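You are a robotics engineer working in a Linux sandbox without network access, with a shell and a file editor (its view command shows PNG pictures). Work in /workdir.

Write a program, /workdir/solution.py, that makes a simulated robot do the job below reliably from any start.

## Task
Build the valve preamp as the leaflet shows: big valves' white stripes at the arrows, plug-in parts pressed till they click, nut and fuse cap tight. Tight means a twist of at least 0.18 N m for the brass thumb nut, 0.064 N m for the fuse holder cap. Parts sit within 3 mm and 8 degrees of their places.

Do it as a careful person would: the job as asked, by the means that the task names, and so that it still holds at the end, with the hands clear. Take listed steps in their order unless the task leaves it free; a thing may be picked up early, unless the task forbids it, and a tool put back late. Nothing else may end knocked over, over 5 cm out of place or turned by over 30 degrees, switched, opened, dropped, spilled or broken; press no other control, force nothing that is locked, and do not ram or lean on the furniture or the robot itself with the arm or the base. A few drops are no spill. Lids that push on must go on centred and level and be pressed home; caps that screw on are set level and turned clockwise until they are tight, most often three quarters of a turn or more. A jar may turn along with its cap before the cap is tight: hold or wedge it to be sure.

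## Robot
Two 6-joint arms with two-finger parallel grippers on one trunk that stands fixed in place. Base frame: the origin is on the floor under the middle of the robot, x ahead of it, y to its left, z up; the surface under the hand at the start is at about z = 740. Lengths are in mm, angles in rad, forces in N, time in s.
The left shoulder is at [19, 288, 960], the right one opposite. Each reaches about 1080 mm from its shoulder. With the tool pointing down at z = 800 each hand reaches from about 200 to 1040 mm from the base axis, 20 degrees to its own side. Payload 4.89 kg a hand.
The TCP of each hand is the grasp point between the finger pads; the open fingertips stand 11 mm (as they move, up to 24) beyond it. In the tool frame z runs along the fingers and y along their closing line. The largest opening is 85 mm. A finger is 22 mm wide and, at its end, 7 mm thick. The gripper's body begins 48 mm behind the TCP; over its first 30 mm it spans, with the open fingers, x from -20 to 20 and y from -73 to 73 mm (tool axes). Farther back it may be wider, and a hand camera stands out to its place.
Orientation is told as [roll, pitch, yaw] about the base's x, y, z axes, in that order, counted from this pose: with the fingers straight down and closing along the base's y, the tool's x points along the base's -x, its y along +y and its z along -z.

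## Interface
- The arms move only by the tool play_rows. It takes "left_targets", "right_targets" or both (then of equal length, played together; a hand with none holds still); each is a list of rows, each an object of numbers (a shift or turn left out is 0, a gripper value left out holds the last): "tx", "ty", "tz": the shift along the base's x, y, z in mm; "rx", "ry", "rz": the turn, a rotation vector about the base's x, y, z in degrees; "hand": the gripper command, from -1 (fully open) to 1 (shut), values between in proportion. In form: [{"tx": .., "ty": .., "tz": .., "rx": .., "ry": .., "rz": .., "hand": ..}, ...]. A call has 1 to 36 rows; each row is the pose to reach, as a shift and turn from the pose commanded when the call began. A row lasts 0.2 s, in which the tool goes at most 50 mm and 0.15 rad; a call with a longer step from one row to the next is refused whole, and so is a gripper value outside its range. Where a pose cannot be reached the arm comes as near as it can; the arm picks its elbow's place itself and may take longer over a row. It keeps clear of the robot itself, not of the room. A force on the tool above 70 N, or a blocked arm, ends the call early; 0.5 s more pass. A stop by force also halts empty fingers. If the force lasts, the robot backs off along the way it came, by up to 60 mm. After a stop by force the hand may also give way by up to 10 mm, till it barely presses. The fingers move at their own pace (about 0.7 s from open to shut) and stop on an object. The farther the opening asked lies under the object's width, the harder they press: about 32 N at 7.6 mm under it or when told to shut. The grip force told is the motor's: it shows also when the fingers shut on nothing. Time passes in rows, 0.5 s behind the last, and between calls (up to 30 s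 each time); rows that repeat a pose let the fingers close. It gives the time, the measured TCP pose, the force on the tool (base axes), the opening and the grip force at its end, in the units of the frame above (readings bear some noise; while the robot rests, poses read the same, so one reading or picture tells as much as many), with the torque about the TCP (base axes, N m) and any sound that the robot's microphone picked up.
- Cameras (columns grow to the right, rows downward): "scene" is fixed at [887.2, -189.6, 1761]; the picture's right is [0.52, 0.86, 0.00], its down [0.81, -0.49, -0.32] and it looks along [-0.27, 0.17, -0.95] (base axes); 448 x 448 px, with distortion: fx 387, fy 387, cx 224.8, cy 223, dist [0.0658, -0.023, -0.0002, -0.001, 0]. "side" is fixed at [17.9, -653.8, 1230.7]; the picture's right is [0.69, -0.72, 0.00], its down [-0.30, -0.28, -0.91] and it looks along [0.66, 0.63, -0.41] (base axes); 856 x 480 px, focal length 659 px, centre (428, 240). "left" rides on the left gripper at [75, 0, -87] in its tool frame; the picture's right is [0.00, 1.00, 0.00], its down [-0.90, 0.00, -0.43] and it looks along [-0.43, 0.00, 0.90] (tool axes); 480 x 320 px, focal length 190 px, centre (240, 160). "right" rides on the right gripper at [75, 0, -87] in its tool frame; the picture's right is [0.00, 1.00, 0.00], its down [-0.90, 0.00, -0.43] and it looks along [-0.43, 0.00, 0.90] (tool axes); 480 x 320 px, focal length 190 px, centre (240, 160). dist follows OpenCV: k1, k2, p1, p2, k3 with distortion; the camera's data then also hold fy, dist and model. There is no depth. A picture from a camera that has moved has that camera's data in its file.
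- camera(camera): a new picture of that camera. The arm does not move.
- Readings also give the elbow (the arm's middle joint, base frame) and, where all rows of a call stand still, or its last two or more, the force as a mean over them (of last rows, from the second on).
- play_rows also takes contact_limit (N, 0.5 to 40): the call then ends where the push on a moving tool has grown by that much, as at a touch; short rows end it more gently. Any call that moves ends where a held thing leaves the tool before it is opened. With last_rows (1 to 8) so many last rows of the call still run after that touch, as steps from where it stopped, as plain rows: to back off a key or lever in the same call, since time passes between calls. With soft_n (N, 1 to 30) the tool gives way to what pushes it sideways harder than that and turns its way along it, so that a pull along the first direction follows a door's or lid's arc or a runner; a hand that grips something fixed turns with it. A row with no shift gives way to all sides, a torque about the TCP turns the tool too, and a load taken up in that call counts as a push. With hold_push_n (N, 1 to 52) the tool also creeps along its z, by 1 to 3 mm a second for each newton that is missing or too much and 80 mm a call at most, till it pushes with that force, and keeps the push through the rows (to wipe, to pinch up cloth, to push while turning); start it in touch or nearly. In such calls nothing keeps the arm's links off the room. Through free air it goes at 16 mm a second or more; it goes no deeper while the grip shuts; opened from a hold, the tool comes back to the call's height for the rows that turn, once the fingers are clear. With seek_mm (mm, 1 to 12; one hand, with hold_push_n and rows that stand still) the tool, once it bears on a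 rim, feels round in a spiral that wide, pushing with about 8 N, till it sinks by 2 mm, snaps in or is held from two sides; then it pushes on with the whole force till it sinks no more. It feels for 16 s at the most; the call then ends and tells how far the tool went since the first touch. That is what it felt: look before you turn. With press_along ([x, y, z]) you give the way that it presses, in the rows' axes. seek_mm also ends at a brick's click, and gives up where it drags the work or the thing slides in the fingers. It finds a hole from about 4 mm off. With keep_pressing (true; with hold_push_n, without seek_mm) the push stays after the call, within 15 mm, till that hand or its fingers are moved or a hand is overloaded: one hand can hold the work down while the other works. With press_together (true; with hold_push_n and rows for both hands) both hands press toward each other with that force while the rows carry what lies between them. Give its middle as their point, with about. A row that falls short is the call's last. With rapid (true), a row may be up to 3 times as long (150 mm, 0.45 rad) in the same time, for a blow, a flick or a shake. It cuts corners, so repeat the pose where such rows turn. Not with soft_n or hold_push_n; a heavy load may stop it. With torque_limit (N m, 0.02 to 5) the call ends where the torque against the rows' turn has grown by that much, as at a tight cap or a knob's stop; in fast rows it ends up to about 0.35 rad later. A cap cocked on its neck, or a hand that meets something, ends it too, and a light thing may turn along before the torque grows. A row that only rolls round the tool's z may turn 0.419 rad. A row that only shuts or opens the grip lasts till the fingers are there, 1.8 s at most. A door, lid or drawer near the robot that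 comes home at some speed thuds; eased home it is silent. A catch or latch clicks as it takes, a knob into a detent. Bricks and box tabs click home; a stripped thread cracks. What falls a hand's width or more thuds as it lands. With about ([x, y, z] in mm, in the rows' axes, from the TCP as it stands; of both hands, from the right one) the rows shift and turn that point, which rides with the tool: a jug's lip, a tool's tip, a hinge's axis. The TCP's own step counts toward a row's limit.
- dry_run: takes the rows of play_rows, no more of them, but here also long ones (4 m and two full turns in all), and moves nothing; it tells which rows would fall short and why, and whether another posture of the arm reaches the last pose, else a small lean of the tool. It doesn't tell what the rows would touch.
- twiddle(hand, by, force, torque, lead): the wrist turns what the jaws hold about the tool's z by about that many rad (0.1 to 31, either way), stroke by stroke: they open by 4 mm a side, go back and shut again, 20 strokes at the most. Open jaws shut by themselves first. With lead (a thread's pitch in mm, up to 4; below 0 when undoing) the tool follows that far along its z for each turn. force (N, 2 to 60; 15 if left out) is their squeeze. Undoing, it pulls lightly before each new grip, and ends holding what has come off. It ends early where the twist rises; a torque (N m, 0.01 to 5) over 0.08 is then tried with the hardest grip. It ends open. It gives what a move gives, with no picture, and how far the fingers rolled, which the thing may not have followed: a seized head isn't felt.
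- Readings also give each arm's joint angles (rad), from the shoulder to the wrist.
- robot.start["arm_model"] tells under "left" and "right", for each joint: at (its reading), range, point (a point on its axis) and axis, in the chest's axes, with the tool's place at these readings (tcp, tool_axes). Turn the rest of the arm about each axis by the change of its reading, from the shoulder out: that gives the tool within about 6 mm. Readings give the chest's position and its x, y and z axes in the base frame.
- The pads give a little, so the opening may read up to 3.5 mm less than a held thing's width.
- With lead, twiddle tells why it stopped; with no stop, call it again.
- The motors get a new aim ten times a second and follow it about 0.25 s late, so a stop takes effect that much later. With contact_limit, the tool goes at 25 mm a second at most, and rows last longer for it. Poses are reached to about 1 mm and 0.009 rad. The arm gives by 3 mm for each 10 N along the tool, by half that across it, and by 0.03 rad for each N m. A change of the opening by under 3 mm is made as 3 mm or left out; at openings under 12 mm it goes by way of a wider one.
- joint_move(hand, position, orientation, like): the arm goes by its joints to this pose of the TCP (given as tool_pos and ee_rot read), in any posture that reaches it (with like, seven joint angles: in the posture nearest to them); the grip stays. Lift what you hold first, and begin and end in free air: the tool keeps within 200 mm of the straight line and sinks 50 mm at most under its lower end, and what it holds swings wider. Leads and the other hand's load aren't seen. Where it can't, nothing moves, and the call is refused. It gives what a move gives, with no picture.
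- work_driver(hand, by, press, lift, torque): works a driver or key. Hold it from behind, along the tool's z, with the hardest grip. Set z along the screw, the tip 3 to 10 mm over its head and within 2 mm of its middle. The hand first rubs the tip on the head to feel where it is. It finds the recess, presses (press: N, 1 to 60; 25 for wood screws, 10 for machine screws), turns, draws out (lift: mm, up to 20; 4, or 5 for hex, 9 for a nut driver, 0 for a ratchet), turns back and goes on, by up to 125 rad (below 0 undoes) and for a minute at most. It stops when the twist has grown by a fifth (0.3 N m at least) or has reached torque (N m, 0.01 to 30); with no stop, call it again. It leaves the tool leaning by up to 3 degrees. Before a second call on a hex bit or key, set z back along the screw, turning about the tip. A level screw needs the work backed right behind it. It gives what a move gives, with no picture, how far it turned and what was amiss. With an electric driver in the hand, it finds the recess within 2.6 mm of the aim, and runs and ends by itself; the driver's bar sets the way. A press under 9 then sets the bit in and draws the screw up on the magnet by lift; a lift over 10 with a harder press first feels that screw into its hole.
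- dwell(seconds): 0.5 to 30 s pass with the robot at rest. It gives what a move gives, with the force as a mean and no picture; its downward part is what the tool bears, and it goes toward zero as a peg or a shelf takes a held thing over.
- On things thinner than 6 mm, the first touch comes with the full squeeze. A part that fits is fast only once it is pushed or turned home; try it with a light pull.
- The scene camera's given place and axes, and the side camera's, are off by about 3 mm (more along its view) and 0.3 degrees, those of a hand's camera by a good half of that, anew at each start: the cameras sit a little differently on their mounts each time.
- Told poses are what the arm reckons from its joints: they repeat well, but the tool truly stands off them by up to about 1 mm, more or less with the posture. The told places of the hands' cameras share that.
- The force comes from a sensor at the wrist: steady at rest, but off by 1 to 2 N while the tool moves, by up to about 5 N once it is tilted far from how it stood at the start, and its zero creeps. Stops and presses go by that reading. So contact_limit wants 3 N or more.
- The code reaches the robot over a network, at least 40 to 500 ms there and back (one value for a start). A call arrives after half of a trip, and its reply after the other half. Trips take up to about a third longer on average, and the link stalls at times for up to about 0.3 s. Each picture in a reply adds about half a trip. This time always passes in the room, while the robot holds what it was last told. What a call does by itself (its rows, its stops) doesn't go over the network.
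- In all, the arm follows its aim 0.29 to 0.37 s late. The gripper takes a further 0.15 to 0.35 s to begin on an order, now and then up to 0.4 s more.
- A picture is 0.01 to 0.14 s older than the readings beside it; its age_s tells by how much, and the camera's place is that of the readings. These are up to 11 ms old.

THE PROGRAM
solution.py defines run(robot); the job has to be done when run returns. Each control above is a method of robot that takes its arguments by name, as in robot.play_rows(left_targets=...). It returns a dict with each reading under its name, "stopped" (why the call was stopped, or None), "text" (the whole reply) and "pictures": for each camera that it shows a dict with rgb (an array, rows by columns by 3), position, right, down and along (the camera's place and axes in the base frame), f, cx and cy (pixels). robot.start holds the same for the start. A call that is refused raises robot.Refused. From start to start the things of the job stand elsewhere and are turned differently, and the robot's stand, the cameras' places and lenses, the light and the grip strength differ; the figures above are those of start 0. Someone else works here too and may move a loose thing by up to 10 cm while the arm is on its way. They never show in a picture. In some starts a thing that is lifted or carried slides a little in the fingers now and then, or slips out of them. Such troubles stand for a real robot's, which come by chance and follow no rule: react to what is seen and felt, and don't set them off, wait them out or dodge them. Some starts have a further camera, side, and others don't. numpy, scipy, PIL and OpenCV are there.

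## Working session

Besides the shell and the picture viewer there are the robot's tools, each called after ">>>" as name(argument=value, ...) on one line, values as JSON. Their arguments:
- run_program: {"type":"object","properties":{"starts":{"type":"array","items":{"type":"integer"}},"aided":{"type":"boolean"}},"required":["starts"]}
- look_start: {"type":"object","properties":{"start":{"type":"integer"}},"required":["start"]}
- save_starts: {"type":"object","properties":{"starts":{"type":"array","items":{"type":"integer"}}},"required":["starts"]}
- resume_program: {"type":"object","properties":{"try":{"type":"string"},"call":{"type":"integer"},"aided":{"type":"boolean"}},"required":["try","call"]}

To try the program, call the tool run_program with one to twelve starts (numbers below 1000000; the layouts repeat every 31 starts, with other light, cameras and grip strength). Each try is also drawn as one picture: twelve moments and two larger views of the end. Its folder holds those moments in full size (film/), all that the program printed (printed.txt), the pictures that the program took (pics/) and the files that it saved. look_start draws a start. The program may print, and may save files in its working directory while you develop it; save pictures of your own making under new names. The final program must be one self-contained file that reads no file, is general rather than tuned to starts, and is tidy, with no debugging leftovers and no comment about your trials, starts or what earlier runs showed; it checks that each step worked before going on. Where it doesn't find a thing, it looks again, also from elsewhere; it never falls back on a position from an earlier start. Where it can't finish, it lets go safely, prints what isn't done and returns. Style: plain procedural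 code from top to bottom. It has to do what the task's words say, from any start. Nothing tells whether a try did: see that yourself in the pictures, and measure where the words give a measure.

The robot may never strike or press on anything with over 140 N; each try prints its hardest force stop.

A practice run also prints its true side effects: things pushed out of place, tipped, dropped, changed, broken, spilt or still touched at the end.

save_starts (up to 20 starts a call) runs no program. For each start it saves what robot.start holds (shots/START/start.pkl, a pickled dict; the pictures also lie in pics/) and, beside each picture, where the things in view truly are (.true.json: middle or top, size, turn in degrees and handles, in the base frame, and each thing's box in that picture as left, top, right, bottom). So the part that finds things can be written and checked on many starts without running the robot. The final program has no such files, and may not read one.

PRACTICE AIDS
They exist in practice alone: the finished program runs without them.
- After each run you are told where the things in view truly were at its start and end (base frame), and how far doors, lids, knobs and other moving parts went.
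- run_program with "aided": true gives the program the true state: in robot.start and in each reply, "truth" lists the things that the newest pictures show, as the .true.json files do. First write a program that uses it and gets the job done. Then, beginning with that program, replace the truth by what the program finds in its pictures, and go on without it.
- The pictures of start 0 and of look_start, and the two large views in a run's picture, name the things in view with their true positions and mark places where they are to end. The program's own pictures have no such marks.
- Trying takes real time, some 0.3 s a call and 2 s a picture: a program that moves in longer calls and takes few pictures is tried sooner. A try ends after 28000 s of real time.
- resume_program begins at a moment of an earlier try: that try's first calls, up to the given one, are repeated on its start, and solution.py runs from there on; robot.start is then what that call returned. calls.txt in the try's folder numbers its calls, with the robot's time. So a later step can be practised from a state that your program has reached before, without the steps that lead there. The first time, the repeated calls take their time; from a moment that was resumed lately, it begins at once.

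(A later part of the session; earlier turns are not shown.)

```bash
cd /workdir; cat src/10_base.py src/20_pictures.py
```

```text
"""Builds the valve preamp with two arms. Lengths are in mm, angles in rad, forces in N."""
from functools import lru_cache
from itertools import product
from types import SimpleNamespace

import cv2
import numpy as np
from scipy.spatial import cKDTree
from scipy.spatial.transform import Rotation

HANDS = ("left", "right")
OTHER = {"left": "right", "right": "left"}
OUTWARD = {"left": 1, "right": -1}
UP = np.array([0.0, 0.0, 1.0])
TOOL_DOWN = np.diag([-1.0, 1.0, -1.0])
CAMERA_IN_TOOL = np.array([75.0, 0.0, -87.0])
RING = np.array([[np.cos(a), np.sin(a), 0] for a in np.arange(12) * np.pi / 6])
CORNERS = np.array(list(product((-1.0, 1.0), repeat=3)))
FULL_OPENING = 85.0
TABLE_Z, MAT_Z, DECK_Z = 740.0, 749.0, 797.0

cell = SimpleNamespace()
Trouble = RuntimeError


# ---------------------------------------------------------------- geometry

def norm(v):
    return np.linalg.norm(v, axis=-1)


def unit(v):
    v = np.asarray(v, float)
    return v / (norm(v)[..., None] + 1e-12)


def turn(rotation_vector):
    return cv2.Rodrigues(np.asarray(rotation_vector, float))[0]


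def turn_between(a, b):
    return Rotation.from_matrix(b @ a.T).as_rotvec()


def heading(angle):
    return np.array([np.cos(angle), np.sin(angle), 0.0])


def wrap(angle):
    return (angle + np.pi) % (2 * np.pi) - np.pi


def frame(z, x=(0.6, 0.8, 0.01)):
    """Axes with the given z, and with x as near to the given one as can be."""
    z = unit(z)
    x = unit(x - z * np.dot(x, z))
    return np.column_stack([x, np.cross(z, x), z])


def placed(pose, points):
    """Points of a level thing with the pose (x, y, z, yaw), in the base frame."""
    return np.asarray(points, float) @ turn(UP * pose[3]).T + pose[:3]


def local(pose, points):
    return (points - pose[:3]) @ turn(UP * pose[3])


def lattice(*ranges):
    return np.stack(np.meshgrid(*ranges, indexing="ij"), -1).astype(float)


def box_surface(low, high, gap):
    points = lattice(*(np.linspace(a, b, int(np.ceil((b - a) / gap)) + 1) for a, b in zip(low, high))).reshape(-1, 3)
    return points[(np.isclose(points, low) | np.isclose(points, high)).any(1)]


def search(score, guess, spread, rounds=8, count=80):
    """The numbers near a guess that score best, and that score. score takes many sets of numbers at once."""
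    best, spread = np.array(guess, float), np.array(spread, float)
    for _ in range(rounds):
        trials = best + np.vstack([0 * spread, spread * cell.dice.normal(size=(count, len(best)))])
        leaders = trials[np.argsort(-score(trials))[:count // 8]]
        best, spread = (leaders[0] + leaders.mean(0)) / 2, 0.4 * spread + 0.6 * leaders.std(0)
    return best, score(best[None])[0]


# ---------------------------------------------------------------- the arms

def tool_pose(hand):
    angles = cell.reading[hand + "_ee_rot"]
    return np.array(cell.reading[hand + "_tool_pos"], float), Rotation.from_euler("xyz", angles).as_matrix() @ TOOL_DOWN


def opening_of(hand):
    return cell.reading[hand + "_gripper_width"]


def joints_of(hand):
    return np.delete(cell.reading[hand + "_joint angles"], 2)


def forward(hand, joints):
    """The tool's position and axes at these joint angles, and a point and the axis of each joint."""
    model = cell.arms[hand]
    rot, shift = np.array(cell.reading["chest axes"], float).T, np.array(cell.reading["chest position"], float)
    points, axes = [], []
    for angle, i in zip(joints, (0, 1, 3, 4, 5, 6)):
        point, axis = np.array(model["point"][i]), unit(model["axis"][i])
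        points.append(rot @ point + shift)
        axes.append(rot @ axis)
        rot = rot @ turn(axis * (angle - model["at"][i]))
        shift = points[-1] - rot @ point
    return rot @ model["tcp"] + shift, rot @ np.array(model["tool_axes"]).T, np.array(points), np.array(axes)


def inverse(hand, position, rot):
    """Joint angles for a tool pose with the elbow up, and whether the arm reaches it with something to spare."""
    joints = np.array([0.0, 0.3, 1.5, 1.8, np.pi / 2, 0.0])
    away = position - forward(hand, joints)[2][0]
    joints[0] = -OUTWARD[hand] * np.arctan2(away[1], away[0]) - 0.25
    twist = forward(hand, joints)[1].T @ rot
    joints[5] = -OUTWARD[hand] * np.arctan2(twist[1, 0] - twist[0, 1], twist[0, 0] + twist[1, 1])
    for _ in range(40):
        at, at_rot, points, axes = forward(hand, joints)
        error = np.r_[(position - at) / 300, turn_between(at_rot, rot)]
        if norm(error) < 1e-4:
            break
        jacobian = np.hstack([np.cross(axes, at - points) / 300, axes]).T
        step = jacobian.T @ np.linalg.solve(jacobian @ jacobian.T + 1e-3 * np.eye(6), error)
        joints += step / max(1, np.abs(step).max() / 0.4)
    joints[5] = wrap(joints[5])
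    low, high = np.delete(cell.arms[hand]["range"], 2, 0).T
    spare = np.array([0.1, 0.1, 0.25, 0.1, 0.1, 0.03])
    return joints, norm(error) < 1e-3 and (joints > low + spare).all() and (joints < high - spare).all()


def as_row(shift=(0, 0, 0), rotation=(0, 0, 0), opening=None):
    row = dict(zip(("tx", "ty", "tz", "rx", "ry", "rz"), map(float, np.r_[shift, np.degrees(rotation)])))
    if opening is not None:
        row["hand"] = float(np.clip(1 - 2 * opening / FULL_OPENING, -1, 1))
    return row


def play(rows, **options):
    """Play rows for one or both hands and tell why they stopped early. Notices a part that has left the fingers."""
    cell.reading = cell.robot.play_rows(**{hand + "_targets": rows[hand] for hand in rows}, **options)
    for hand, part in list(cell.held.items()):
        if opening_of(hand) < part.width / 2:
            del cell.held[hand]
            cell.lost.append(tool_pose(hand)[0])
            raise Trouble(f"the {part.kind} slipped out of the fingers")
    return cell.reading["stopped"]


def set_grip(hand, opening):
    play({hand: [as_row(opening=opening)]})


def shift_by(hand, shift, step=25, **options):
    count = int(np.ceil(norm(shift) / step + 1e-6))
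    return play({hand: [as_row(shift * (i + 1) / count) for i in range(count)]}, **options)


def way_to(hand, position, rot):
    """The tool's pose along a straight way, turning in the direction that the wrist's range allows."""
    start, start_rot = tool_pose(hand)
    rotation = turn_between(start_rot, rot)
    first = joints_of(hand)
    last = inverse(hand, position, rot)[0] if norm(rotation) > 0.15 or (abs(first[5]) > 2.7 and norm(position - start) > 70) else None

    def pose_at(share):
        if last is None or share >= 1:
            return start + (position - start) * share, turn(rotation * share) @ start_rot
        return start + (position - start) * share, forward(hand, first + (last - first) * share)[1]
    return pose_at


def rows_to(targets, opening=None, pace=1.0):
    ways = {hand: way_to(hand, np.asarray(position, float), rot) for hand, (position, rot) in targets.items()}
    count = 1
    for way in ways.values():
        poses = [way(share) for share in np.linspace(0, 1, 9)]
        steps = [max(norm(b[0] - a[0]) / 60, norm(turn_between(a[1], b[1])) / 0.3) for a, b in zip(poses, poses[1:])]
        count = min(34, max(count, int(np.ceil(8 * max(steps) / pace))))
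    shares = list(np.arange(1, count + 1) / count) + [1.0]
    rows = {}
    for hand, way in ways.items():
        start, start_rot = tool_pose(hand)
        rows[hand] = [as_row(at - start, turn_between(start_rot, rot), opening) for at, rot in map(way, shares)]
    return rows


def move(targets, opening=None, pace=1.0):
    """Take one or both hands straight to their poses through free air; tell whether they got there."""
    if play(rows_to(targets, opening, pace), rapid=True):
        raise Trouble("a move through free air was stopped")
    return all(norm(tool_pose(hand)[0] - position) < 5 and norm(turn_between(tool_pose(hand)[1], rot)) < 0.05
               for hand, (position, rot) in targets.items())


def align(hand, position, rot):
    """Bring the tool to a nearby pose as exactly as the arm can."""
    for _ in range(3):
        move({hand: (position, rot)}, pace=0.4)
        if norm(tool_pose(hand)[0] - position) < 0.5:
            break


def can_reach(hand, poses):
    """Ask the robot whether the hand can go through these poses without meeting its own body."""
    (start, start_rot), rows, rotation = tool_pose(hand), [], np.zeros(3)
    for position, rot in [*map(way_to(hand, *poses[0]), np.linspace(0, 1, 13)[1:]), *poses[1:]]:
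        short = turn_between(start_rot, rot)
        rotation = min(short, short - 2 * np.pi * unit(short), key=lambda way: norm(way - rotation))
        rows.append(as_row(position - start, rotation))
    return "every row is in reach" in cell.robot.dry_run(**{hand + "_targets": rows})["text"]


def park(hand):
    position, rot = tool_pose(hand)
    goal = np.array([430.0, 520.0 * OUTWARD[hand], 1080.0])
    if norm(position - goal) > 20:
        if position[2] < 980:
            move({hand: (np.r_[position[:2], 1000], rot)})
        move({hand: (goal, TOOL_DOWN)})


# ---------------------------------------------------------------- the gripper's shape

def fingertip(opening):
    """How far the fingertips stand beyond the TCP at this opening."""
    return np.sqrt(57.5 ** 2 - (opening / 2 - 5.7) ** 2) - 33


def finger_links(opening):
    """Pads and links as bars: both ends (y, z), half the thickness and half the width (x)."""
    side, tip = opening / 2, fingertip(opening)
    swing = np.arcsin((side - 5.7) / 57.5) - 0.7
    inner, outer = (side + 7.5, tip - 45), (side + 25, tip - 51.5)
    elbow = (30.6 + 31.7 * np.cos(swing + 0.12), -83.5 - 31.7 * np.sin(swing + 0.12))
    bars = [((side + 3.6, tip), (side + 3.6, tip - 38), 3.6, 11), ((side + 7, tip - 18), (side + 14, tip - 46), 4, 8),
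            ((side + 2, tip - 43), (side + 31, tip - 51), 6, 13.5), ((12.7, -77), inner, 6, 19.5),
            (elbow, outer, 6, 13.5)]
    return [((s * a[0], a[1]), (s * b[0], b[1]), thick, wide) for a, b, thick, wide in bars for s in (-1, 1)]


def gripper_blocks(opening):
    """Fingers, palm, camera and wrist as blocks in the tool's frame: middle, axes, half sizes, rounding about their z."""
    blocks = []
    for a, b, thick, wide in finger_links(opening):
        along = np.r_[0, np.subtract(b, a)]
        blocks.append((np.r_[0, a] + along / 2, frame(along, (1, 0, 0)), np.array([wide, thick, norm(along) / 2]), 0))
    body = [((0, 0, -75), (20, 38, 15), 0), ((66, 0, -100), (32, 24, 24), 0), ((0, 0, -110), (0, 0, 38), 40), ((0, 0, -220), (0, 0, 80), 50)]
    return blocks + [(np.array(middle, float), np.eye(3), np.array(half, float), rounding) for middle, half, rounding in body]


def block_surface(block, gap, margin=0.0):
    middle, axes, half, rounding = block
    half = half + margin + [rounding, rounding, 0]
    return box_surface(-half, half, gap) @ axes.T + middle


# ---------------------------------------------------------------- pictures

def make_view(picture, hand=None):
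    """A picture with its camera, its edge strengths and the pixels that the hand's own fingers leave free."""
    image = cv2.GaussianBlur(picture["rgb"].astype(np.float32), (0, 0), 0.7)
    level = cv2.GaussianBlur(image.mean(2), (0, 0), 6) + 25
    dx, dy = cv2.Scharr(image, cv2.CV_32F, 1, 0) / 32, cv2.Scharr(image, cv2.CV_32F, 0, 1) / 32
    xx, xy, yy = ((a * b).mean(2) / level ** 2 for a, b in ((dx, dx), (dx, dy), (dy, dy)))
    told = np.array(picture["position"], float), np.array([picture[k] for k in ("right", "down", "along")], float)
    view = dict(image=image, edges=np.dstack([xx - yy, 2 * xy, xx + yy]), told=told, eye=told[0], axes=told[1],
                focal=picture["f"], centre=np.array([picture["cx"], picture["cy"]]) - 0.5, hand=hand,
                free=np.ones(level.shape, np.float32))
    if hand:
        view = remount(view, cell.mount[hand])
        hide_fingers(view, hand)
    return view


def look(hand):
    return make_view(cell.robot.camera(camera=hand)["pictures"][hand], hand)


def remount(view, mount):
    """The view with its camera shifted and turned on its mount by these six small amounts."""
    eye, axes = view["told"]
    return dict(view, eye=eye + mount[:3] @ axes, axes=turn(mount[3:]) @ axes)


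def project(view, points):
    ahead = (points - view["eye"]) @ view["axes"].T
    return view["centre"] + view["focal"] * ahead[..., :2] / np.maximum(ahead[..., 2:], 1)


def sample(image, pixels, how=cv2.INTER_LINEAR):
    return cv2.remap(image, np.clip(pixels, -9, 9999).astype(np.float32), None, how)


def paint(image, view, points, value):
    """Fill the convex outline of those of these points that lie before the camera."""
    pixels = np.clip(project(view, points[(points - view["eye"]) @ view["axes"][2] > 5]), -9000, 9000)
    if len(pixels):
        cv2.fillConvexPoly(image, cv2.convexHull(np.round(pixels * 8).astype(np.int32)), value, shift=3)


def hide_fingers(view, hand):
    position, rot = tool_pose(hand)
    for block in gripper_blocks(opening_of(hand))[:10]:
        paint(view["free"], view, block_surface(block, 99, 1) @ rot.T + position, 0)
    if view["hand"] == hand:
        view["free"] = cv2.erode(view["free"], np.ones((5, 5)))
        view["free"][283:] = 0


def circle(middle, radius, count):
    """Edge points of a level circle, their directions and their weights."""
    outward = np.array([heading(a) for a in np.arange(count) * 2 * np.pi / count])
    return middle + radius * outward, np.cross(UP, outward), np.ones(count)


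def line(a, b, count):
    a, b = np.asarray(a, float), np.asarray(b, float)
    return a + np.outer((np.arange(count) + 0.5) / count, b - a), np.tile(unit(b - a), (count, 1)), np.ones(count)


def rectangle(half_length, half_width, z, gap):
    corners = np.array([[-1, -1, 1], [1, -1, 1], [1, 1, 1], [-1, 1, 1]]) * [half_length, half_width, z]
    return [line(a, b, int(norm(b - a) / gap)) for a, b in zip(corners, np.roll(corners, 1, 0))]


def joined(edges):
    return [np.concatenate(column) for column in zip(*edges)]


def edges_near(view, points, directions, reach):
    """For each model edge point: its pixel, its normal, and the offsets and strengths of picture edges along that."""
    pixels = project(view, points)
    normals = unit(project(view, points + 0.1 * directions) - pixels)[:, ::-1] * [1, -1]
    span = np.ceil(2 * reach + 1)
    offsets = np.arange(-span, span + 0.1, 0.5)
    tensor = sample(view["edges"], pixels[:, None] + offsets[:, None] * normals[:, None], cv2.INTER_CUBIC)
    nx, ny = normals[:, :1], normals[:, 1:]
    slope = np.sqrt(np.maximum(tensor[..., 0] * (nx ** 2 - ny ** 2) + tensor[..., 1] * 2 * nx * ny, 0))
    before, here, after = slope[:, :-2], slope[:, 1:-1], slope[:, 2:]
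    peak = (here > before) & (here >= after)
    places = offsets[1:-1] + peak * 0.25 * (before - after) / np.minimum(before - 2 * here + after, -1e-9)
    aligned = np.clip(here ** 2 / (np.abs(tensor[:, 1:-1, 2]) + 1e-6), 0, 1)
    return pixels, normals, places, peak * here ** 2 / (here ** 2 + 0.04 ** 2) * aligned ** 2


def fit_edges(model, guess, spread, reaches=(4, 2.5, 1.5, 1, 0.7)):
    """Adjust some numbers until a model's edges lie on those in the pictures.

    model(numbers) lists (view, points, directions, weights). Gives the numbers and the share of edges that were found.
    """
    numbers, spread = np.array(guess, float), np.array(spread, float)
    nudges = np.minimum(spread, 1) * 0.01
    for reach in reaches:
        nudged = [model(numbers + nudge) for nudge in np.diag(nudges)]
        columns = []
        for i, (view, points, directions, weights) in enumerate(model(numbers)):
            pixels, normals, places, strengths = edges_near(view, points, directions, reach)
            slopes = np.stack([((project(*other[i][:2]) - pixels) * normals).sum(1) for other in nudged], 1) / nudges
            columns.append((slopes, places, strengths, weights * sample(view["free"], pixels[None])[0]))
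        slopes, places, strengths, weights = joined(columns)
        step = np.zeros(len(numbers))
        for _ in range(4):
            pull = strengths * np.exp(-0.5 * ((places - (slopes @ step)[:, None]) / reach) ** 2)
            total = pull.sum(1)
            weighted = slopes.T * weights * total / (total + 0.15) / max(reach, 1) ** 2
            step = np.linalg.solve(weighted @ slopes + np.diag(spread ** -2),
                                   weighted @ ((pull * places).sum(1) / (total + 1e-9)) + (guess - numbers) / spread ** 2)
        numbers += step
    found = (strengths * np.exp(-0.5 * ((places - (slopes @ step)[:, None]) / 0.7) ** 2)).max(1)
    return numbers, found @ weights / (weights.sum() + 1)
```

```bash
cd /workdir; cat src/30_bench.py src/40_parts.py
```

```text
# ---------------------------------------------------------------- chassis and mat

CHASSIS_HALF, MAT_HALF = (150.0, 85.0), (421.0, 163.0)
SITES = dict(bolt=(-100, 43), rect=(-20, 45), out1=(45, 45), out2=(108, 45), filter1=(-68, -35), filter2=(-21, -35),
             input1=(28, -35), input2=(77, -35), fuse=(-120, -40), gain=(124, -40))
SOCKET_RIMS = [(("rect", "out1", "out2"), 12.4, 16.5), (("rect", "out1", "out2"), 11.7, 4.2),
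               (("filter1", "filter2"), 11.7, 15.7), (("input1", "input2"), 8.8, 11.8), (("input1", "input2"), 7.8, 6.2)]
CHASSIS_EDGES = joined(rectangle(149.6, 84.6, -1.6, 7.5) + [
    circle(np.r_[SITES[site], height], radius, int(1.5 * radius)) for sites, height, radius in SOCKET_RIMS for site in sites])
STANDS = [(215, 105, 19, 12), (290, 105, 19, 12), (365, 105, 19, 12), (215, 15, 14, 12), (280, 15, 14, 12), (-90, -105, 11, 12),
          (-220, 110, 10, 12), (-320, 110, 10, 12)]
MAT_EDGES = joined(rectangle(*MAT_HALF, 0, 15) + [circle((u, v, height), radius, 20) for u, v, radius, height in STANDS[:6]])


def redness(image):
    return np.clip((image[..., 0] / (image[..., 1:].max(-1) + 8) - 1.35) * 5, -1, 1)


def greyness(image):
    """Above zero on the blue-grey mat and on the chassis that stands on it, below zero on the wood around it."""
    blue = image[..., 2]
    return np.maximum(np.where((blue > 40) & (blue < 190), np.clip((blue / (image[..., 0] + 8) - 0.78) * 10, -1, 1), -0.5),
                      redness(image))


def find_rectangle(views, colour, half, near, within, gap):
    """Pose of the level rectangle near a point, and at its height, that has this colour inside and not around it."""
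    steps = np.arange(-within - half[0] - 40, within + half[0] + 40, gap)
    ground = lattice(steps, steps, [0])[:, :, 0] + near
    too_far = norm(ground - near) > within
    votes, seen = np.zeros((2,) + ground.shape[:2], np.float32)
    for view in views:
        pixels = project(view, ground)
        votes += sample(colour(view["image"]) * view["free"], pixels)
        seen += sample(view["free"], pixels)
    votes /= seen + 0.3
    best, middle = (-np.inf, None), (-steps[0] / gap,) * 2
    inner, outer = (tuple(int((h + rim) / gap) * 2 + 1 for h in half[::-1]) for rim in (0, 25))
    for degrees in np.arange(-180, 0, 2.0):
        turned = cv2.warpAffine(votes, cv2.getRotationMatrix2D(middle, -degrees, 1), votes.shape)
        score = 2 * cv2.boxFilter(turned, -1, inner, normalize=False) - cv2.boxFilter(turned, -1, outer, normalize=False)
        score[too_far] = -np.inf
        i, j = np.unravel_index(score.argmax(), score.shape)
        if score[i, j] > best[0]:
            yaw = np.radians(degrees)
            best = score[i, j], np.r_[placed(np.r_[near, yaw], [steps[i], steps[j], 0]), yaw]
    return best[1]


def edges_at(edges, pose):
    return placed(pose, edges[0]), edges[1] @ turn(UP * pose[3]).T, edges[2]


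def fit_chassis(views):
    """Find the chassis anew in views of one hand's camera, and with it how that camera sits on its mount."""
    rough, hand = find_rectangle(views, redness, CHASSIS_HALF, np.r_[cell.chassis[:2], DECK_Z], 200, 3), views[0]["hand"]
    spread = (4, 4, 0.1, 0.03, 1.5, 1.5, 3.5, 0.005, 0.005, 0.005)
    fits = [fit_edges(lambda x: [(remount(view, x[4:]), *edges_at(CHASSIS_EDGES, x[:4])) for view in views],
                      np.r_[rough + [0, 0, 0, flip], cell.mount[hand]], spread, (6, 4, 2.5, 1.5, 1, 0.7)) for flip in (0, np.pi)]
    numbers, found = max(fits, key=lambda fit: fit[1])
    if found > 0.3:
        cell.chassis, cell.mount[hand] = numbers[:4], numbers[4:]
    return found > 0.3


def fit_mat(views):
    rough = find_rectangle(views, greyness, MAT_HALF, np.r_[cell.chassis[:2], MAT_Z], 200, 5)
    cell.mat = fit_edges(lambda x: [(view, *edges_at(MAT_EDGES, x)) for view in views if view["hand"]],
                         rough, (10, 10, 0.05, 0.03), (8, 5, 3, 2, 1))[0]


def looking_pose(hand, below, side, height):
    """A reachable upright pose with the camera on this side of the tool and as nearly over a point as can be."""
    rot = frame(-UP, side)
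    position = np.r_[below[:2], height] - CAMERA_IN_TOOL[0] * rot[:, 0]
    easy = np.array([500, 150 * OUTWARD[hand], height])
    for _ in range(12):
        for swing in (0, 0.2):
            if inverse(hand, position, turn(UP * swing) @ rot)[1]:
                return position, turn(UP * swing) @ rot
        position = position + 25 * unit(easy - position)
    return easy, TOOL_DOWN


def calibrate(hand, heights):
    """Look at the chassis with the wrist turned three ways, to find both it and the camera's mount."""
    park(OTHER[hand])
    for height in heights:
        views = []
        for swing in (1.5, 0, -1.5):
            side = -heading(cell.mat[3] + np.pi / 2 + swing)
            move({hand: looking_pose(hand, cell.chassis[:3] + 75 * side, side, height)}, FULL_OPENING)
            views.append(look(hand))
        if fit_chassis(views):
            return views
    raise Trouble("the chassis was not found")


def survey_views(height):
    """Pictures from rows of places over the mat and around it; each hand takes its own half."""
    views, along = [], heading(cell.mat[3])
    for row, v in enumerate((-130, 10, 150)):
        for u in np.linspace(0, 450, 6)[::1 if row % 2 else -1]:
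            side = along if row % 2 else -along
            spots = {"left": u - 490, "right": u + 30}
            move({hand: looking_pose(hand, placed(cell.mat, [spots[hand], v, 0]), side, height) for hand in HANDS}, FULL_OPENING)
            views += [look(hand) for hand in HANDS]
    return views


def find_bench():
    """Find the chassis and the mat, and calibrate both hand cameras."""
    views = [make_view(picture, name if name in HANDS else None)
             for name, picture in cell.robot.start["pictures"].items() if name != "side"]
    cell.chassis = find_rectangle(views, redness, CHASSIS_HALF, np.array([600, 0, DECK_Z]), 450, 5)
    cell.mat = find_rectangle(views, greyness, MAT_HALF, np.r_[cell.chassis[:2], MAT_Z], 200, 8)
    for hand in HANDS:
        views += calibrate(hand, (915, 960, 1020))
    cell.mat = find_rectangle(views, greyness, MAT_HALF, np.r_[cell.chassis[:2], MAT_Z], 200, 5)


# ---------------------------------------------------------------- the parts

# Each part is round about its axis. Sections from its foot up: heights, radii, colour,
# and how plainly the lower rim, the sides and the upper rim show as edges.
SECTIONS = dict(
    pad=[(0, 4, 28, 28, "rubber", 1, 0, 1)],
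    transformer=[(0, 7, 24, 29, "copper", 0.5, 1, 0), (7, 23, 29, 29, "copper", 0.5, 1, 0.3), (23, 30, 29, 24, "copper", 0, 1, 0.5)],
    disc=[(0, 3, 25, 25, "steel", 0.5, 0, 1), (3, 6, 11, 11, "steel", 0, 0, 0.5)],
    nut=[(0, 5, 7.5, 7.5, "brass", 0, 0, 0), (5, 13, 12.7, 12.7, "brass", 1, 1, 1)],
    fuse=[(0, 6, 3.1, 3.1, "steel", 1, 1, 1), (6, 26, 3, 3, "glass", 0, 0.5, 0), (26, 32, 3.1, 3.1, "steel", 1, 1, 3)],
    cap=[(0, 23, 11.3, 11.3, "black", 1, 1, 1), (23, 24, 7.5, 7.5, "steel", 0, 0, 1)],
    rectifier=[(0, 11, 9, 9, "glass", 0, 0, 0), (11, 32, 15.4, 15.4, "brown", 1, 2, 1), (32, 68, 14.5, 21, "glass", 0, 0.7, 0),
               (68, 85, 21, 14, "glass", 0, 0.7, 0), (85, 104, 14, 11, "glass", 0, 1, 0.7)],
    output=[(0, 11, 9, 9, "glass", 0, 0, 0), (11, 32, 15.4, 15.4, "black", 1, 2, 1), (32, 84, 14.2, 14.2, "glass", 0, 1, 0.5),
            (84, 90, 14.2, 9, "glass", 0, 1, 0.5)],
    capacitor=[(0, 43, 12.4, 12.4, "blue", 1, 1, 0.5), (43, 44, 10.5, 10.5, "steel", 0, 0, 1)],
    small=[(0, 6, 6, 6, "glass", 0, 0, 0), (6, 48, 10.4, 10.4, "glass", 0.5, 1, 0.5), (48, 56, 10.4, 4, "glass", 0, 1, 0.5)],
    shield=[(0, 62, 14.4, 14.4, "steel", 1, 1, 1)],
    knob=[(0, 18, 14.5, 14.5, "cream", 1, 1, 0.7), (18, 18.5, 12.3, 12.3, "brass", 0, 0, 1)])
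COUNTS = dict(transformer=1, capacitor=2, pad=1, rectifier=1, disc=1, output=2, nut=1, shield=2, knob=1, cap=1, small=2, fuse=1)
HOLES = dict(pad=11, transformer=12, disc=3.7, nut=2.8, shield=6)
LENGTH = {kind: sections[-1][1] for kind, sections in SECTIONS.items()}
RADIUS = {kind: max(max(section[2:4]) for section in sections) for kind, sections in SECTIONS.items()}


def make_part(kind, middle, axis):
    """A part in a pose. Its evidence is what has spoken so far for its top being the end that the axis points to."""
    return SimpleNamespace(kind=kind, middle=np.array(middle, float), axis=unit(axis), evidence=0.0, missed=False, doubted=False)


def changed(part, **changes):
    return SimpleNamespace(**dict(vars(part), **changes))


def along_part(part, height):
    """The point of a part's axis at this height over its foot."""
    return part.middle + (height - LENGTH[part.kind] / 2) * part.axis


def radius_at(kind, height):
    return max([r0 + (r1 - r0) * (height - h0) / (h1 - h0) for h0, h1, r0, r1, *_ in SECTIONS[kind] if h0 <= height <= h1] + [0])


def outline(part, eye):
    """The edges that a part shows to a camera: points, directions and weights."""
    foot, axis = along_part(part, 0), part.axis
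    eye_height = (eye - foot) @ axis
    near, sideways, _ = frame(axis, eye - foot + 1e-3).T
    distance = (eye - foot) @ near + 1e-6
    angles = (np.arange(16) + 0.5) * np.pi / 8
    outward = np.outer(np.cos(angles), near) + np.outer(np.sin(angles), sideways)
    around, length, edges = np.cross(axis, outward), LENGTH[part.kind], []
    for h0, h1, r0, r1, _, lower, sides, upper in SECTIONS[part.kind]:
        horizon = (r0 + (r1 - r0) / (h1 - h0) * (eye_height - h0)) / distance
        for height, radius, weight, end_on in ((h0, r0, lower, eye_height < h0 < 8), (h1, r1, upper, eye_height > h1 > length - 8)):
            if weight:
                shown = end_on | (np.cos(angles) > horizon)
                edges.append((foot + height * axis + radius * outward, around, weight * radius / 10 * shown))
        if sides and abs(horizon) < 1:
            for sign in (-1, 1):
                out = horizon * near + sign * np.sqrt(1 - horizon ** 2) * sideways
                points, directions, weights = line(foot + h0 * axis + r0 * out, foot + h1 * axis + r1 * out, 2 + int(h1 - h0) // 8)
                foreshortening = distance / np.hypot(distance, eye_height - (h0 + h1) / 2)
                edges.append((points, directions, weights * sides * (h1 - h0) / 4 / len(points) * foreshortening))
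    if part.kind in HOLES and eye_height > length:
        edges.append((foot + length * axis + HOLES[part.kind] * outward, around, np.full(16, HOLES[part.kind] / 10)))
    points, directions, weights = joined(edges)
    return points[weights > 0], directions[weights > 0], weights[weights > 0]


def behind_chassis(eye, points):
    share = (DECK_Z - eye[2]) / np.minimum(points[..., 2:] - eye[2], -1)
    crossing = np.abs(local(cell.chassis, eye + share * (points - eye)))
    return (points[..., 2] < DECK_Z - 2) & (crossing[..., 0] < CHASSIS_HALF[0] + 1) & (crossing[..., 1] < CHASSIS_HALF[1] + 1)


def rings_of(part, margin=0.0):
    """Points on the rims of a part's sections; their convex hull wraps the part."""
    across = RING @ frame(part.axis).T
    return np.concatenate([along_part(part, height) + (radius + margin) * across for h0, h1, r0, r1, *_ in SECTIONS[part.kind]
                           for height, radius in ((h0 - margin, r0), (h1 + margin, r1))])


def views_of(point, views, count):
    """The nearest views that have this point in the picture."""
    showing = [view for view in views if sample(view["free"], project(view, point)[None, None])[0, 0] > 0.5]
    return sorted(showing, key=lambda view: norm(view["eye"] - point))[:count]


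def refine(part, views, spread, lean, reaches=(2.5, 1.5, 1, 0.7), axes=np.eye(3)):
    """The part shifted and tilted so that its outline fits the pictures; its found is the share of its edges that show.

    spread is how far it may shift along these axes; lean is how far it may tilt about their y, and across that.
    """
    outlines = [outline(part, view["eye"]) for view in views]
    outlines = [(*edges[:2], edges[2] * ~behind_chassis(view["eye"], edges[0])) for view, edges in zip(views, outlines)]
    tilts = frame(part.axis, axes[:, 1] + 1e-4)[:, :2]

    def model(x):
        rot = turn(tilts @ x[3:5])
        return [(shifted(view, x[5:]), (points - part.middle) @ rot.T + part.middle + axes @ x[:3], directions @ rot.T, weights)
                for view, (points, directions, weights) in zip(views, outlines)]
    slack = [1.0] * 3 * any("foreign" in view for view in views)
    x, found = fit_edges(model, np.zeros(5 + len(slack)), np.r_[spread, np.broadcast_to(lean, 2), slack], reaches)
    return changed(part, middle=part.middle + axes @ x[:3], axis=turn(tilts @ x[3:5]) @ part.axis, found=found, slack=x[5:])


def shifted(view, shift):
    """One arm does not know the other's place exactly, so its camera may be shifted in a fit to what the other holds."""
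    return dict(view, eye=view["eye"] + shift @ view["axes"]) if "foreign" in view else view


def moved(part, rot, shift):
    return changed(part, middle=rot @ part.middle + shift, axis=rot @ part.axis)


def flipped(part):
    return changed(part, axis=-part.axis, evidence=-part.evidence)
```

```bash
cd /workdir; cat src/50_finding.py src/60_room.py
```

```text
# ---------------------------------------------------------------- telling parts from what lies behind them

# Brightness, redness and blueness, all as logarithms against the mat, and roughness: their means, then their spreads.
PALETTE = dict(
    mat=((0, 0, 0, -3.9), (0.25, 0.014, 0.016, 0.45)),
    wood=((0.3, 0.165, -0.31, -3.6), (0.25, 0.02, 0.03, 0.45)),
    red=((-0.5, 0.55, -0.12, -3.3), (0.4, 0.2, 0.03, 0.7)),
    cork=((-0.05, 0.27, -0.42, -2.2), (0.35, 0.035, 0.06, 0.6)),
    rubber=((-0.58, 0.05, -0.075, -3.1), (0.12, 0.015, 0.018, 0.8)),
    black=((-1.0, 0.055, -0.07, -2.3), (0.33, 0.035, 0.045, 0.55)),
    copper=((-0.6, 0.6, -0.72, -2.0), (0.45, 0.11, 0.2, 0.7)),
    steel=((0.1, 0.04, -0.06, -2.9), (0.38, 0.03, 0.045, 0.75)),
    brass=((0.25, 0.22, -0.75, -2.3), (0.45, 0.08, 0.22, 0.6)),
    glass=((-0.45, 0.05, -0.1, -2.3), (0.25, 0.04, 0.055, 0.5)),
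    brown=((-0.6, 0.48, -0.39, -2.5), (0.28, 0.07, 0.09, 0.5)),
    blue=((-0.78, -0.19, 0.44, -2.5), (0.3, 0.12, 0.14, 0.6)),
    cream=((0.35, 0.1, -0.2, -2.5), (0.4, 0.025, 0.05, 0.65)))
BACKDROPS = ("mat", "wood", "red", "cork")
MATERIALS = [name for name in PALETTE if name not in BACKDROPS]
# To tell a part's ends apart: the radius of a ring, how deep it lies under each end (in glass),
# and a mix of the logarithms of red, green and blue that is over the last value at the top only.
ENDS = dict(capacitor=(5, 0, (1, 0, -1), -0.3), knob=(8, 0, (1, 0, -1), 0.6), cap=(3.5, 0, (0, 1, 0), -1.1),
            shield=(9.3, 0, (0, 1, 0), -0.7), small=(3.5, 14, (-1, 0, 0), 0.2))
SURE = 0.8
STEEL = MATERIALS.index("steel")
TABLE = np.array([[-450, -208, -9], [443, -208, -9], [443, 380, -9], [-450, 380, -9]], float)
SEATS = dict(pad=[(-220, 110, 14)], disc=[(-320, 110, 15)], fuse=[(-90, -105, 16)], rectifier=[(u, 105, 53) for u in (215, 290, 365)],
             output=[(u, 105, 46) for u in (215, 290, 365)], small=[(215, 15, 30), (280, 15, 30)])
LEAFLET_HALF, LEAFLET_HEIGHT, LEAFLET_LEAN = 210.0, 302.0, np.pi / 6
FITTINGS = dict(bolt=(9.7, 54), rect=(16.5, 12), out1=(16.5, 12), out2=(16.5, 12), filter1=(15.7, 12), filter2=(15.7, 12),
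                input1=(15.8, 9), input2=(15.8, 9), fuse=(7, 20), gain=(6, 14))


def post(pose, u, v, radius, height):
    return placed(pose, np.concatenate([RING * radius + [u, v, h] for h in (0, height)]))


def leaflet_points(across, up):
    """Points of the leaflet's sheet in its own axes, which start under the middle of its lower edge."""
    return np.stack(np.broadcast_arrays(across, np.sin(LEAFLET_LEAN) * up, 5 + np.cos(LEAFLET_LEAN) * up), -1)


def measure_grey(views):
    """Each hand camera's colour for the mat, against which it judges all other colours."""
    spots = placed(cell.mat, lattice(np.linspace(-330, 330, 40), np.linspace(-140, 140, 20), [0]).reshape(1, -1, 3))
    for hand in HANDS:
        colours = [sample(view["image"], pixels)[(sample(view["free"], pixels) > 0.9) & ~behind_chassis(view["eye"], spots)]
                   for view in views if view["hand"] == hand for pixels in [project(view, spots)]]
        cell.grey[hand] = np.median(np.concatenate(colours), 0).astype(np.float32)


def halved(image):
    return cv2.resize(image, None, fx=0.5, fy=0.5, interpolation=cv2.INTER_AREA)


def likeness(view):
    """How well each pixel of the halved picture goes with each colour of the palette."""
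    red, green, blue = np.log((halved(view["image"]) / cell.grey[view["hand"]] * 100 + 12) / 112).transpose(2, 0, 1)
    rough = np.log(np.sqrt(halved(cv2.GaussianBlur(view["edges"][..., 2], (0, 0), 1.5))) + 0.01)
    traits = green, red - green, blue - green, rough
    return {name: (1 + sum(((trait - m) / s) ** 2 for trait, m, s in zip(traits, means, spreads)) / 5) ** -4.5
            / float(np.prod(spreads)) for name, (means, spreads) in PALETTE.items()}


def silhouettes(view, shapes):
    image = np.zeros(view["free"].shape, np.float32)
    for points in shapes:
        paint(image, view, points, 1)
    return halved(image)


def find_leaflet(views):
    """The leaflet stands behind the mat: wood shows before and beside its sheet, and none within it."""
    views = views_of(placed(cell.mat, [0, 260, 0]), views, 14)
    woods = [like["wood"] / sum(like.values()) - 0.5 for like in map(likeness, views)]
    across, up = np.linspace(-1, 1, 24), np.linspace(10, 100, 6)
    points, signs = [], []
    for inset in (-24, -12, -4, 4, 12, 24):
        points += [leaflet_points(across * LEAFLET_HALF, inset)] + [leaflet_points(s * (LEAFLET_HALF - inset), up) for s in (-1, 1)]
        signs += [-np.sign(inset)] * (len(across) + 2 * len(up))
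    points = np.concatenate(points)

    def pose_of(numbers):
        return np.r_[placed(cell.mat, [numbers[0], numbers[1], TABLE_Z - MAT_Z]), cell.mat[3] + numbers[2]]

    def score(trials):
        spots = np.array([placed(pose_of(numbers), points) for numbers in trials])
        return sum(sample(wood * halved(view["free"]), project(view, spots) / 2 - 0.25) @ signs for view, wood in zip(views, woods))
    cell.leaflet = pose_of(search(score, (0, 260, 0), (60, 50, 0.2), 14, 400)[0])


def weigh_colours(view):
    """Note how much each pixel speaks for each material rather than for the backdrop, and where the backdrop is known."""
    like = likeness(view)
    chassis = placed(cell.chassis, box_surface((-153, -88, -48), (153, 88, 0), 400))
    stands = [post(cell.mat, u, v, radius + 3, height + 1) for u, v, radius, height in STANDS]
    backdrop = like["mat"] + like["wood"] + like["red"] * silhouettes(view, [chassis]) + like["cork"] * silhouettes(view, stands)
    rest = sum(like[name] for name in MATERIALS) + like["cork"]
    view["signs"] = np.vstack([(like[name] - backdrop) / (like[name] + backdrop + 0.25 * (rest - like[name]) + 0.02)
                               for name in MATERIALS])
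    table = placed(cell.mat, box_surface(TABLE[0], TABLE[2], 40))
    sheet = leaflet_points(*lattice(np.linspace(-1, 1, 9) * (LEAFLET_HALF + 6), np.linspace(-4, LEAFLET_HEIGHT, 9)).reshape(-1, 2).T)
    clutter = [placed(cell.leaflet, np.r_[sheet, sheet * [1, 1.2, 0]])]
    clutter += [post(cell.chassis, *SITES[site], radius + 1, height + 1) for site, (radius, height) in FITTINGS.items()]
    brightest = halved(view["image"]).max(2)
    glare = brightest > max(215, 0.96 * brightest.max())
    view["known"] = halved(view["free"]) * silhouettes(view, [table]) * (1 - silhouettes(view, clutter)) * np.where(glare, 0.15, 1).astype(np.float32)


def ground_height(points):
    """Height of the table, the mat or the chassis under these points."""
    on_mat = (np.abs(local(cell.mat, points))[..., :2] < MAT_HALF).all(-1)
    on_deck = (np.abs(local(cell.chassis, points))[..., :2] < CHASSIS_HALF).all(-1)
    return np.where(on_deck, DECK_Z, np.where(on_mat, MAT_Z, TABLE_Z))


def skin(kind):
    """Patches of a part's surface about its middle: points, normals scaled by the areas, and materials."""
    patches, sections, hole = [], SECTIONS[kind], HOLES.get(kind, 0)
    for i, (h0, h1, r0, r1, material, *_) in enumerate(sections):
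        count = int(np.ceil((h1 - h0) / 12))
        for k in range(count):
            share, ring = (k + 0.5) / count, RING[k % 2::2]
            radius = r0 + (r1 - r0) * share
            patches.append((ring * radius + UP * (h0 + (h1 - h0) * share), (ring * (h1 - h0) + UP * (r0 - r1)) * radius / count, material))
        below, above = sections[i - 1][3] if i else 0, sections[i + 1][2] if i + 1 < len(sections) else 0
        for height, outer, inner, way in ((h0, r0, max(below, hole), -1), (h1, r1, max(above, hole), 1)):
            if outer > inner + 1:
                for ring, share in ((RING[::2], 0.35), (RING[1::2], 0.8)):
                    patches.append((ring * (inner + (outer - inner) * share) + UP * height,
                                    np.tile(UP * way * (outer ** 2 - inner ** 2) / 4, (6, 1)), material))
    points, normals = joined([patch[:2] for patch in patches])
    return points - UP * LENGTH[kind] / 2, normals, np.repeat([MATERIALS.index(patch[2]) for patch in patches], 6)


def colour_score(kind, middles, axes, views):
    """For each pose of a part: how well the pictures show its materials where it would be seen, from -1 to 1."""
    points, normals, materials = skin(kind)
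    sideways = unit(np.cross(axes, (0.6, 0.8, 0.01)))
    rots = np.stack([sideways, np.cross(axes, sideways), axes], 1)
    points, normals = (middles[:, None] + points @ rots).astype(np.float32), (normals @ rots).astype(np.float32)
    # Steel that does not face upward only mirrors the ground.
    normals[:, materials == STEEL] *= np.clip(unit(normals[:, materials == STEEL])[..., 2:], 0.1, 1)
    total, seen, whole = np.zeros((3, len(middles)))
    for view in views:
        near = (sample(view["free"], project(view, middles)[None])[0] > 0) & (norm(middles - view["eye"]) < 400)
        if near.any():
            sight = view["eye"].astype(np.float32) - points[near]
            area = np.maximum(np.einsum("ijk,ijk->ij", sight, normals[near]), 0) / norm(view["eye"] - middles[near])[:, None] ** 3
            pixels = project(view, points[near]) / 2 - 0.25
            weights = area * sample(view["known"], pixels) * ~behind_chassis(view["eye"], points[near])
            pixels[..., 1] += materials * len(view["known"])
            total[near] += (weights * sample(view["signs"], pixels)).sum(1)
            seen[near] += weights.sum(1)
            whole[near] += area.sum(1)
    return total / (0.7 * seen + 0.3 * whole + 0.2 * RADIUS[kind] ** 2 / 200 ** 2) - 0.04 * unrest(kind, middles, axes)


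def ground_gap(kind, middles, axes):
    """How high the lowest point of a part in each of these poses would be over the ground."""
    lowest = np.array([middles + (h - LENGTH[kind] / 2) * axes + r * (axes * axes[:, 2:] - UP) / (norm(axes[:, :2])[:, None] + 0.05)
                       for h0, h1, r0, r1, *_ in SECTIONS[kind] for h, r in ((h0, r0), (h1, r1))])
    return (lowest[..., 2] - ground_height(lowest)).min(0)


def unrest(kind, middles, axes):
    """How far a part in each of these poses would hang in the air or sink into the ground."""
    gap, stands = ground_gap(kind, middles, axes), np.array(STANDS)
    by_stand = (norm(local(cell.mat, middles)[:, None, :2] - stands[:, :2]) - stands[:, 2]).min(1)
    leeway = np.where(axes[:, 2] > 0.995, np.where(by_stand < 5, 13, 1.5), np.where(by_stand < LENGTH[kind] / 2, 13, 6))
    return np.maximum(-gap - 1.5, 0) + np.maximum(gap - leeway, 0)


def right_way_round(part, views):
    """The part with its axis pointing to its top, where only the colours of its two ends tell top from foot."""
    radius, depth, mix, middling = ENDS[part.kind]
    evidence = part.evidence
    for view, way in product(views, (1, -1)):
        end, outward = part.middle + way * part.axis * LENGTH[part.kind] / 2, way * part.axis
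        points = np.concatenate([end + radius * RING @ frame(outward).T - d * outward for d in np.linspace(0, depth, 6)])
        pixels, facing = project(view, points)[None], 0.5 if depth else outward @ unit(view["eye"] - end) - 0.25
        weight = max(facing, 0) * (200 / norm(view["eye"] - end)) ** 2
        weight *= (sample(view["free"], pixels) * ~behind_chassis(view["eye"], points)).mean()
        colour = np.log((sample(view["image"], pixels)[0].mean(0) / cell.grey[view["hand"]] * 100 + 12) / 112)
        evidence += way * weight * np.clip(colour @ mix - middling, -0.4, 0.4)
    part = changed(part, evidence=evidence)
    return part if evidence >= 0 else flipped(part)


def likely_poses(kind, views, spots, axes, height):
    """The few best poses of a part with one of these axes, its middle at this height over the spots of a grid."""
    materials = {MATERIALS.index(section[4]) for section in SECTIONS[kind]}
    probes = spots + UP * (height + (LENGTH[kind] / 2 * axes[0][2] if materials == {STEEL} else 0))
    total, seen = np.zeros((2,) + spots.shape[:2])
    for view in views:
        pixels = project(view, probes) / 2 - 0.25
        weights = sample(view["known"], pixels) / norm(probes - view["eye"]) ** 2 * ~behind_chassis(view["eye"], probes)
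        total += weights * np.max([sample(view["signs"], pixels + [0, m * len(view["known"])]) for m in materials], 0)
        seen += weights
    promise = cv2.GaussianBlur(total / (seen + 250 ** -2), (0, 0), RADIUS[kind] / 10)
    best = spots.reshape(-1, 3)[np.argsort(-promise.ravel())[:300 if len(axes) > 1 else 1500]] + UP * height
    middles, axes = np.repeat(best, len(axes), 0), np.tile(axes, (len(best), 1))
    scores, poses = colour_score(kind, middles, axes, views), []
    while len(poses) < 4 and scores.max() > 0.05:
        i = scores.argmax()
        poses.append(make_part(kind, middles[i], axes[i]))
        scores[(norm(middles - middles[i]) < max(0.4 * LENGTH[kind], RADIUS[kind])) & (axes @ axes[i] > 0.7)] = -1
    return poses


def guesses_for(kind, views, spots):
    """Where a part might stand, lie or sit on its stand."""
    guesses = likely_poses(kind, views, spots, [UP], LENGTH[kind] / 2)
    guesses += [make_part(kind, placed(cell.mat, seat), UP) for seat in SEATS.get(kind, [])]
    if LENGTH[kind] > RADIUS[kind] * 1.1:
        ways = [heading(a) for a in np.arange(0, 2 * np.pi, np.pi / (10 if LENGTH[kind] > 50 else 6))]
        guesses += likely_poses(kind, views, spots, ways, RADIUS[kind] + 1)
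    return guesses


def settle(part, views, shift=3.0, lean=0.15):
    """The part moved to where the pictures' colours and edges put it; its score tells how sure that is."""
    views, kind = views_of(part.middle, views, 10), part.kind
    if not views:
        return changed(part, score=0)
    tilts = frame(part.axis)[:, :2].T
    numbers, _ = search(lambda x: colour_score(kind, part.middle + x[:, :3], unit(part.axis + x[:, 3:] @ tilts), views),
                        np.zeros(5), [shift] * 3 + [lean] * 2, 5, 48)
    rough = changed(part, middle=part.middle + numbers[:3], axis=unit(part.axis + numbers[3:] @ tilts))
    fits = [refine(rough, views, [3] * 3, 0.15)]
    if rough.axis[2] > 0.85:
        level = ground_height(rough.middle) + LENGTH[kind] / 2
        level += 12 * (kind in ("pad", "disc") and rough.middle[2] > level + 7)
        fits.append(refine(changed(rough, middle=np.r_[rough.middle[:2], level], axis=UP), views, [3, 3, 0.3], 0.002))
    elif rough.axis[2] < 0.3 and kind in ENDS:
        fits = [refine(right_way_round(fits[0], views), views, [1] * 3, 0.05, (1, 0.7))]
    elif rough.axis[2] < 0.3:
        fits.append(refine(flipped(rough), views, [3] * 3, 0.15))
    for fit in fits:
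        fit.score = rate_fit(fit, views) + 0.15 * (fit.axis[2] > 0.9999)
    best = max(fits, key=lambda fit: fit.score)
    gap = ground_gap(kind, best.middle[None], best.axis[None])[0]
    return changed(best, middle=best.middle - UP * np.clip(gap, -2.5, 0))


def rate_fit(fit, views):
    return colour_score(fit.kind, fit.middle[None], fit.axis[None], views)[0] + 3 * fit.found


def set_aside(part, views):
    """Keep a part's pixels from speaking for any other part."""
    for view in views:
        view["known"] *= 1 - silhouettes(view, [rings_of(part, 1.5)])


def find_parts(views, known, near=None):
    """Search these views for the parts that are not among the known ones, everywhere or around a point."""
    low, high = TABLE[0], TABLE[2]
    if near is not None:
        low, high = np.maximum(low, local(cell.mat, near) - 160), np.minimum(high, local(cell.mat, near) + 160)
    spots = placed(cell.mat, lattice(np.arange(low[0], high[0], 5), np.arange(low[1], high[1], 5), [0])[:, :, 0])
    spots[..., 2] = ground_height(spots)
    parts = []
    for part in known:
        set_aside(part, views)
    for kind, count in COUNTS.items():
        for _ in range(count - sum(part.kind == kind for part in known + parts)):
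            best = max((settle(guess, views) for guess in guesses_for(kind, views, spots)), key=lambda part: part.score, default=None)
            if best and best.score > SURE and best.found > 0.2:
                parts.append(best)
                set_aside(best, views)
    return parts


# ---------------------------------------------------------------- room to move

# Heights over the chassis: of a seated part's foot, and of the rim that its foot passes on the way there.
SEATING = dict(pad=(0, 54), transformer=(4, 54), disc=(34, 54), nut=(39.5, 54), fuse=(0, 19), cap=(12, 19), rectifier=(1, 12),
               output=(1, 12), capacitor=(0, 12), small=(2, 9), knob=(4, 14), shield=(0, 58))


def seated_part(kind, site):
    return make_part(kind, placed(cell.chassis, [*SITES[site], SEATING[kind][0] + LENGTH[kind] / 2]), UP)


def seated_parts():
    return [seated_part(kind, site) for kind, site in cell.seated]


def held_part(hand):
    position, rot = tool_pose(hand)
    return moved(cell.held[hand], rot, position)


@lru_cache(maxsize=None)
def revolved(profile):
    """Points about 3 mm apart on the surface that a profile of heights and radii sweeps about the z axis."""
    rings = []
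    for a, b in zip(profile, profile[1:]):
        for height, radius in np.linspace(a, b, int(norm(np.subtract(b, a)) / 3) + 2):
            rings += [radius * heading(angle) + height * UP for angle in np.linspace(0, 2 * np.pi, int(radius * 2) + 1, endpoint=False)]
    return np.array(rings)


def part_surface(part):
    profile = [(0, 0)] + [pair for h0, h1, r0, r1, *_ in SECTIONS[part.kind] for pair in ((h0, r0), (h1, r1))] + [(LENGTH[part.kind], 0)]
    return revolved(tuple(profile)) @ frame(part.axis).T + along_part(part, 0)


def block_of(part):
    return part.middle, frame(part.axis), np.array([0, 0, LENGTH[part.kind] / 2]), RADIUS[part.kind]


def obstacles(without=None):
    """Points on everything that stands on the table, but for one part."""
    chassis = [box_surface((-150, -85, -48), (150, 85, 0), 4)]
    chassis += [revolved(((0, radius), (height, radius), (height, 0))) + [*SITES[site], 0] for site, (radius, height) in FITTINGS.items()]
    stands = [revolved(((0, radius), (height, radius), (height, 0))) + [u, v, 0] for u, v, radius, height in STANDS]
    sheet = leaflet_points(*lattice(np.linspace(-1, 1, 60) * (LEAFLET_HALF + 3), np.linspace(-5, LEAFLET_HEIGHT, 40)).reshape(-1, 2).T)
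    parts = [part_surface(part) for part in cell.loose + seated_parts() if part is not without]
    mat = stands + [edge[0] for edge in rectangle(*MAT_HALF, -2, 3)]
    return np.concatenate([placed(cell.chassis, np.concatenate(chassis)), placed(cell.mat, np.concatenate(mat)),
                           placed(cell.leaflet, sheet - [0, 4, 0])] + parts)


def room_for(position, rot, blocks, cloud):
    """The least distance, up to 30 mm, between blocks that ride with the tool and the points of a cloud or the ground."""
    points = (cloud - position) @ rot
    points = points[(np.abs(points[:, 0]) < 130) & (np.abs(points[:, 1]) < 110) & (points[:, 2] < 150)]
    room = 30.0
    for middle, axes, half, rounding in blocks:
        near = points[np.abs(points[:, 2] - middle[2]) < np.abs(axes[2]) @ half + rounding + room]
        beyond = np.abs((near - middle) @ axes) - half
        aside = np.hypot(*np.maximum(beyond[:, :2], 0).T) + np.minimum(beyond[:, :2].max(1), 0) - rounding
        gaps = np.hypot(np.maximum(aside, 0), np.maximum(beyond[:, 2], 0)) + np.minimum(np.maximum(aside, beyond[:, 2]), 0)
        room = gaps.min(initial=room)
    tips = np.concatenate([middle + CORNERS * half @ axes.T for middle, axes, half, _ in blocks[:2]]) @ rot.T + position
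    return min(room, 3 * (tips[:, 2] - ground_height(tips)).min() + 3)


def arm_fits(hand, position, rot, cloud):
    """Whether the arm reaches this pose with its wrist and forearm well clear of everything."""
    joints, reached = inverse(hand, position, rot)
    points = forward(hand, joints)[2]
    links = np.vstack([points[4], np.linspace(points[3], points[2], 5)])
    return reached and links[:, 2].min() > MAT_Z + 90 and min(norm(cloud - link).min() for link in links) > 85


def travel(hand, position, rot, opening=None):
    """Take a hand, and what it holds, to a pose in free air: straight if there is room, else up, across and down."""
    cloud, (start, start_rot) = obstacles(), tool_pose(hand)
    blocks = gripper_blocks(opening_of(hand)) + gripper_blocks(opening or opening_of(hand))[:10]
    if hand in cell.held:
        blocks.append(block_of(cell.held[hand]))
    way = way_to(hand, position, rot)
    count = 2 + int(norm(position - start) / 20 + norm(turn_between(start_rot, rot)) / 0.3)
    rots = [way(share)[1] for share in np.linspace(0, 1, count)]
    needed = min(22, min(room_for(*pose, blocks, cloud) for pose in ((start, start_rot), (position, rot))) - 2)
    for height in (0, 860, 900, 940, 980, 1030, 1080):
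        first, last = (np.r_[end[:2], max(end[2], height)] for end in (start, position))
        if all(room_for(*pose, blocks, cloud) > (needed if height == 0 else 22) for pose in zip(np.linspace(first, last, count), rots)):
            break
    pace = 0.7 if hand in cell.held else 1.0
    if first[2] > start[2] + 1:
        move({hand: (first, start_rot)}, pace=pace)
    if last[2] > position[2] + 1:
        move({hand: (last, rot)}, opening, pace)
    return move({hand: (position, rot)}, opening, pace)
```

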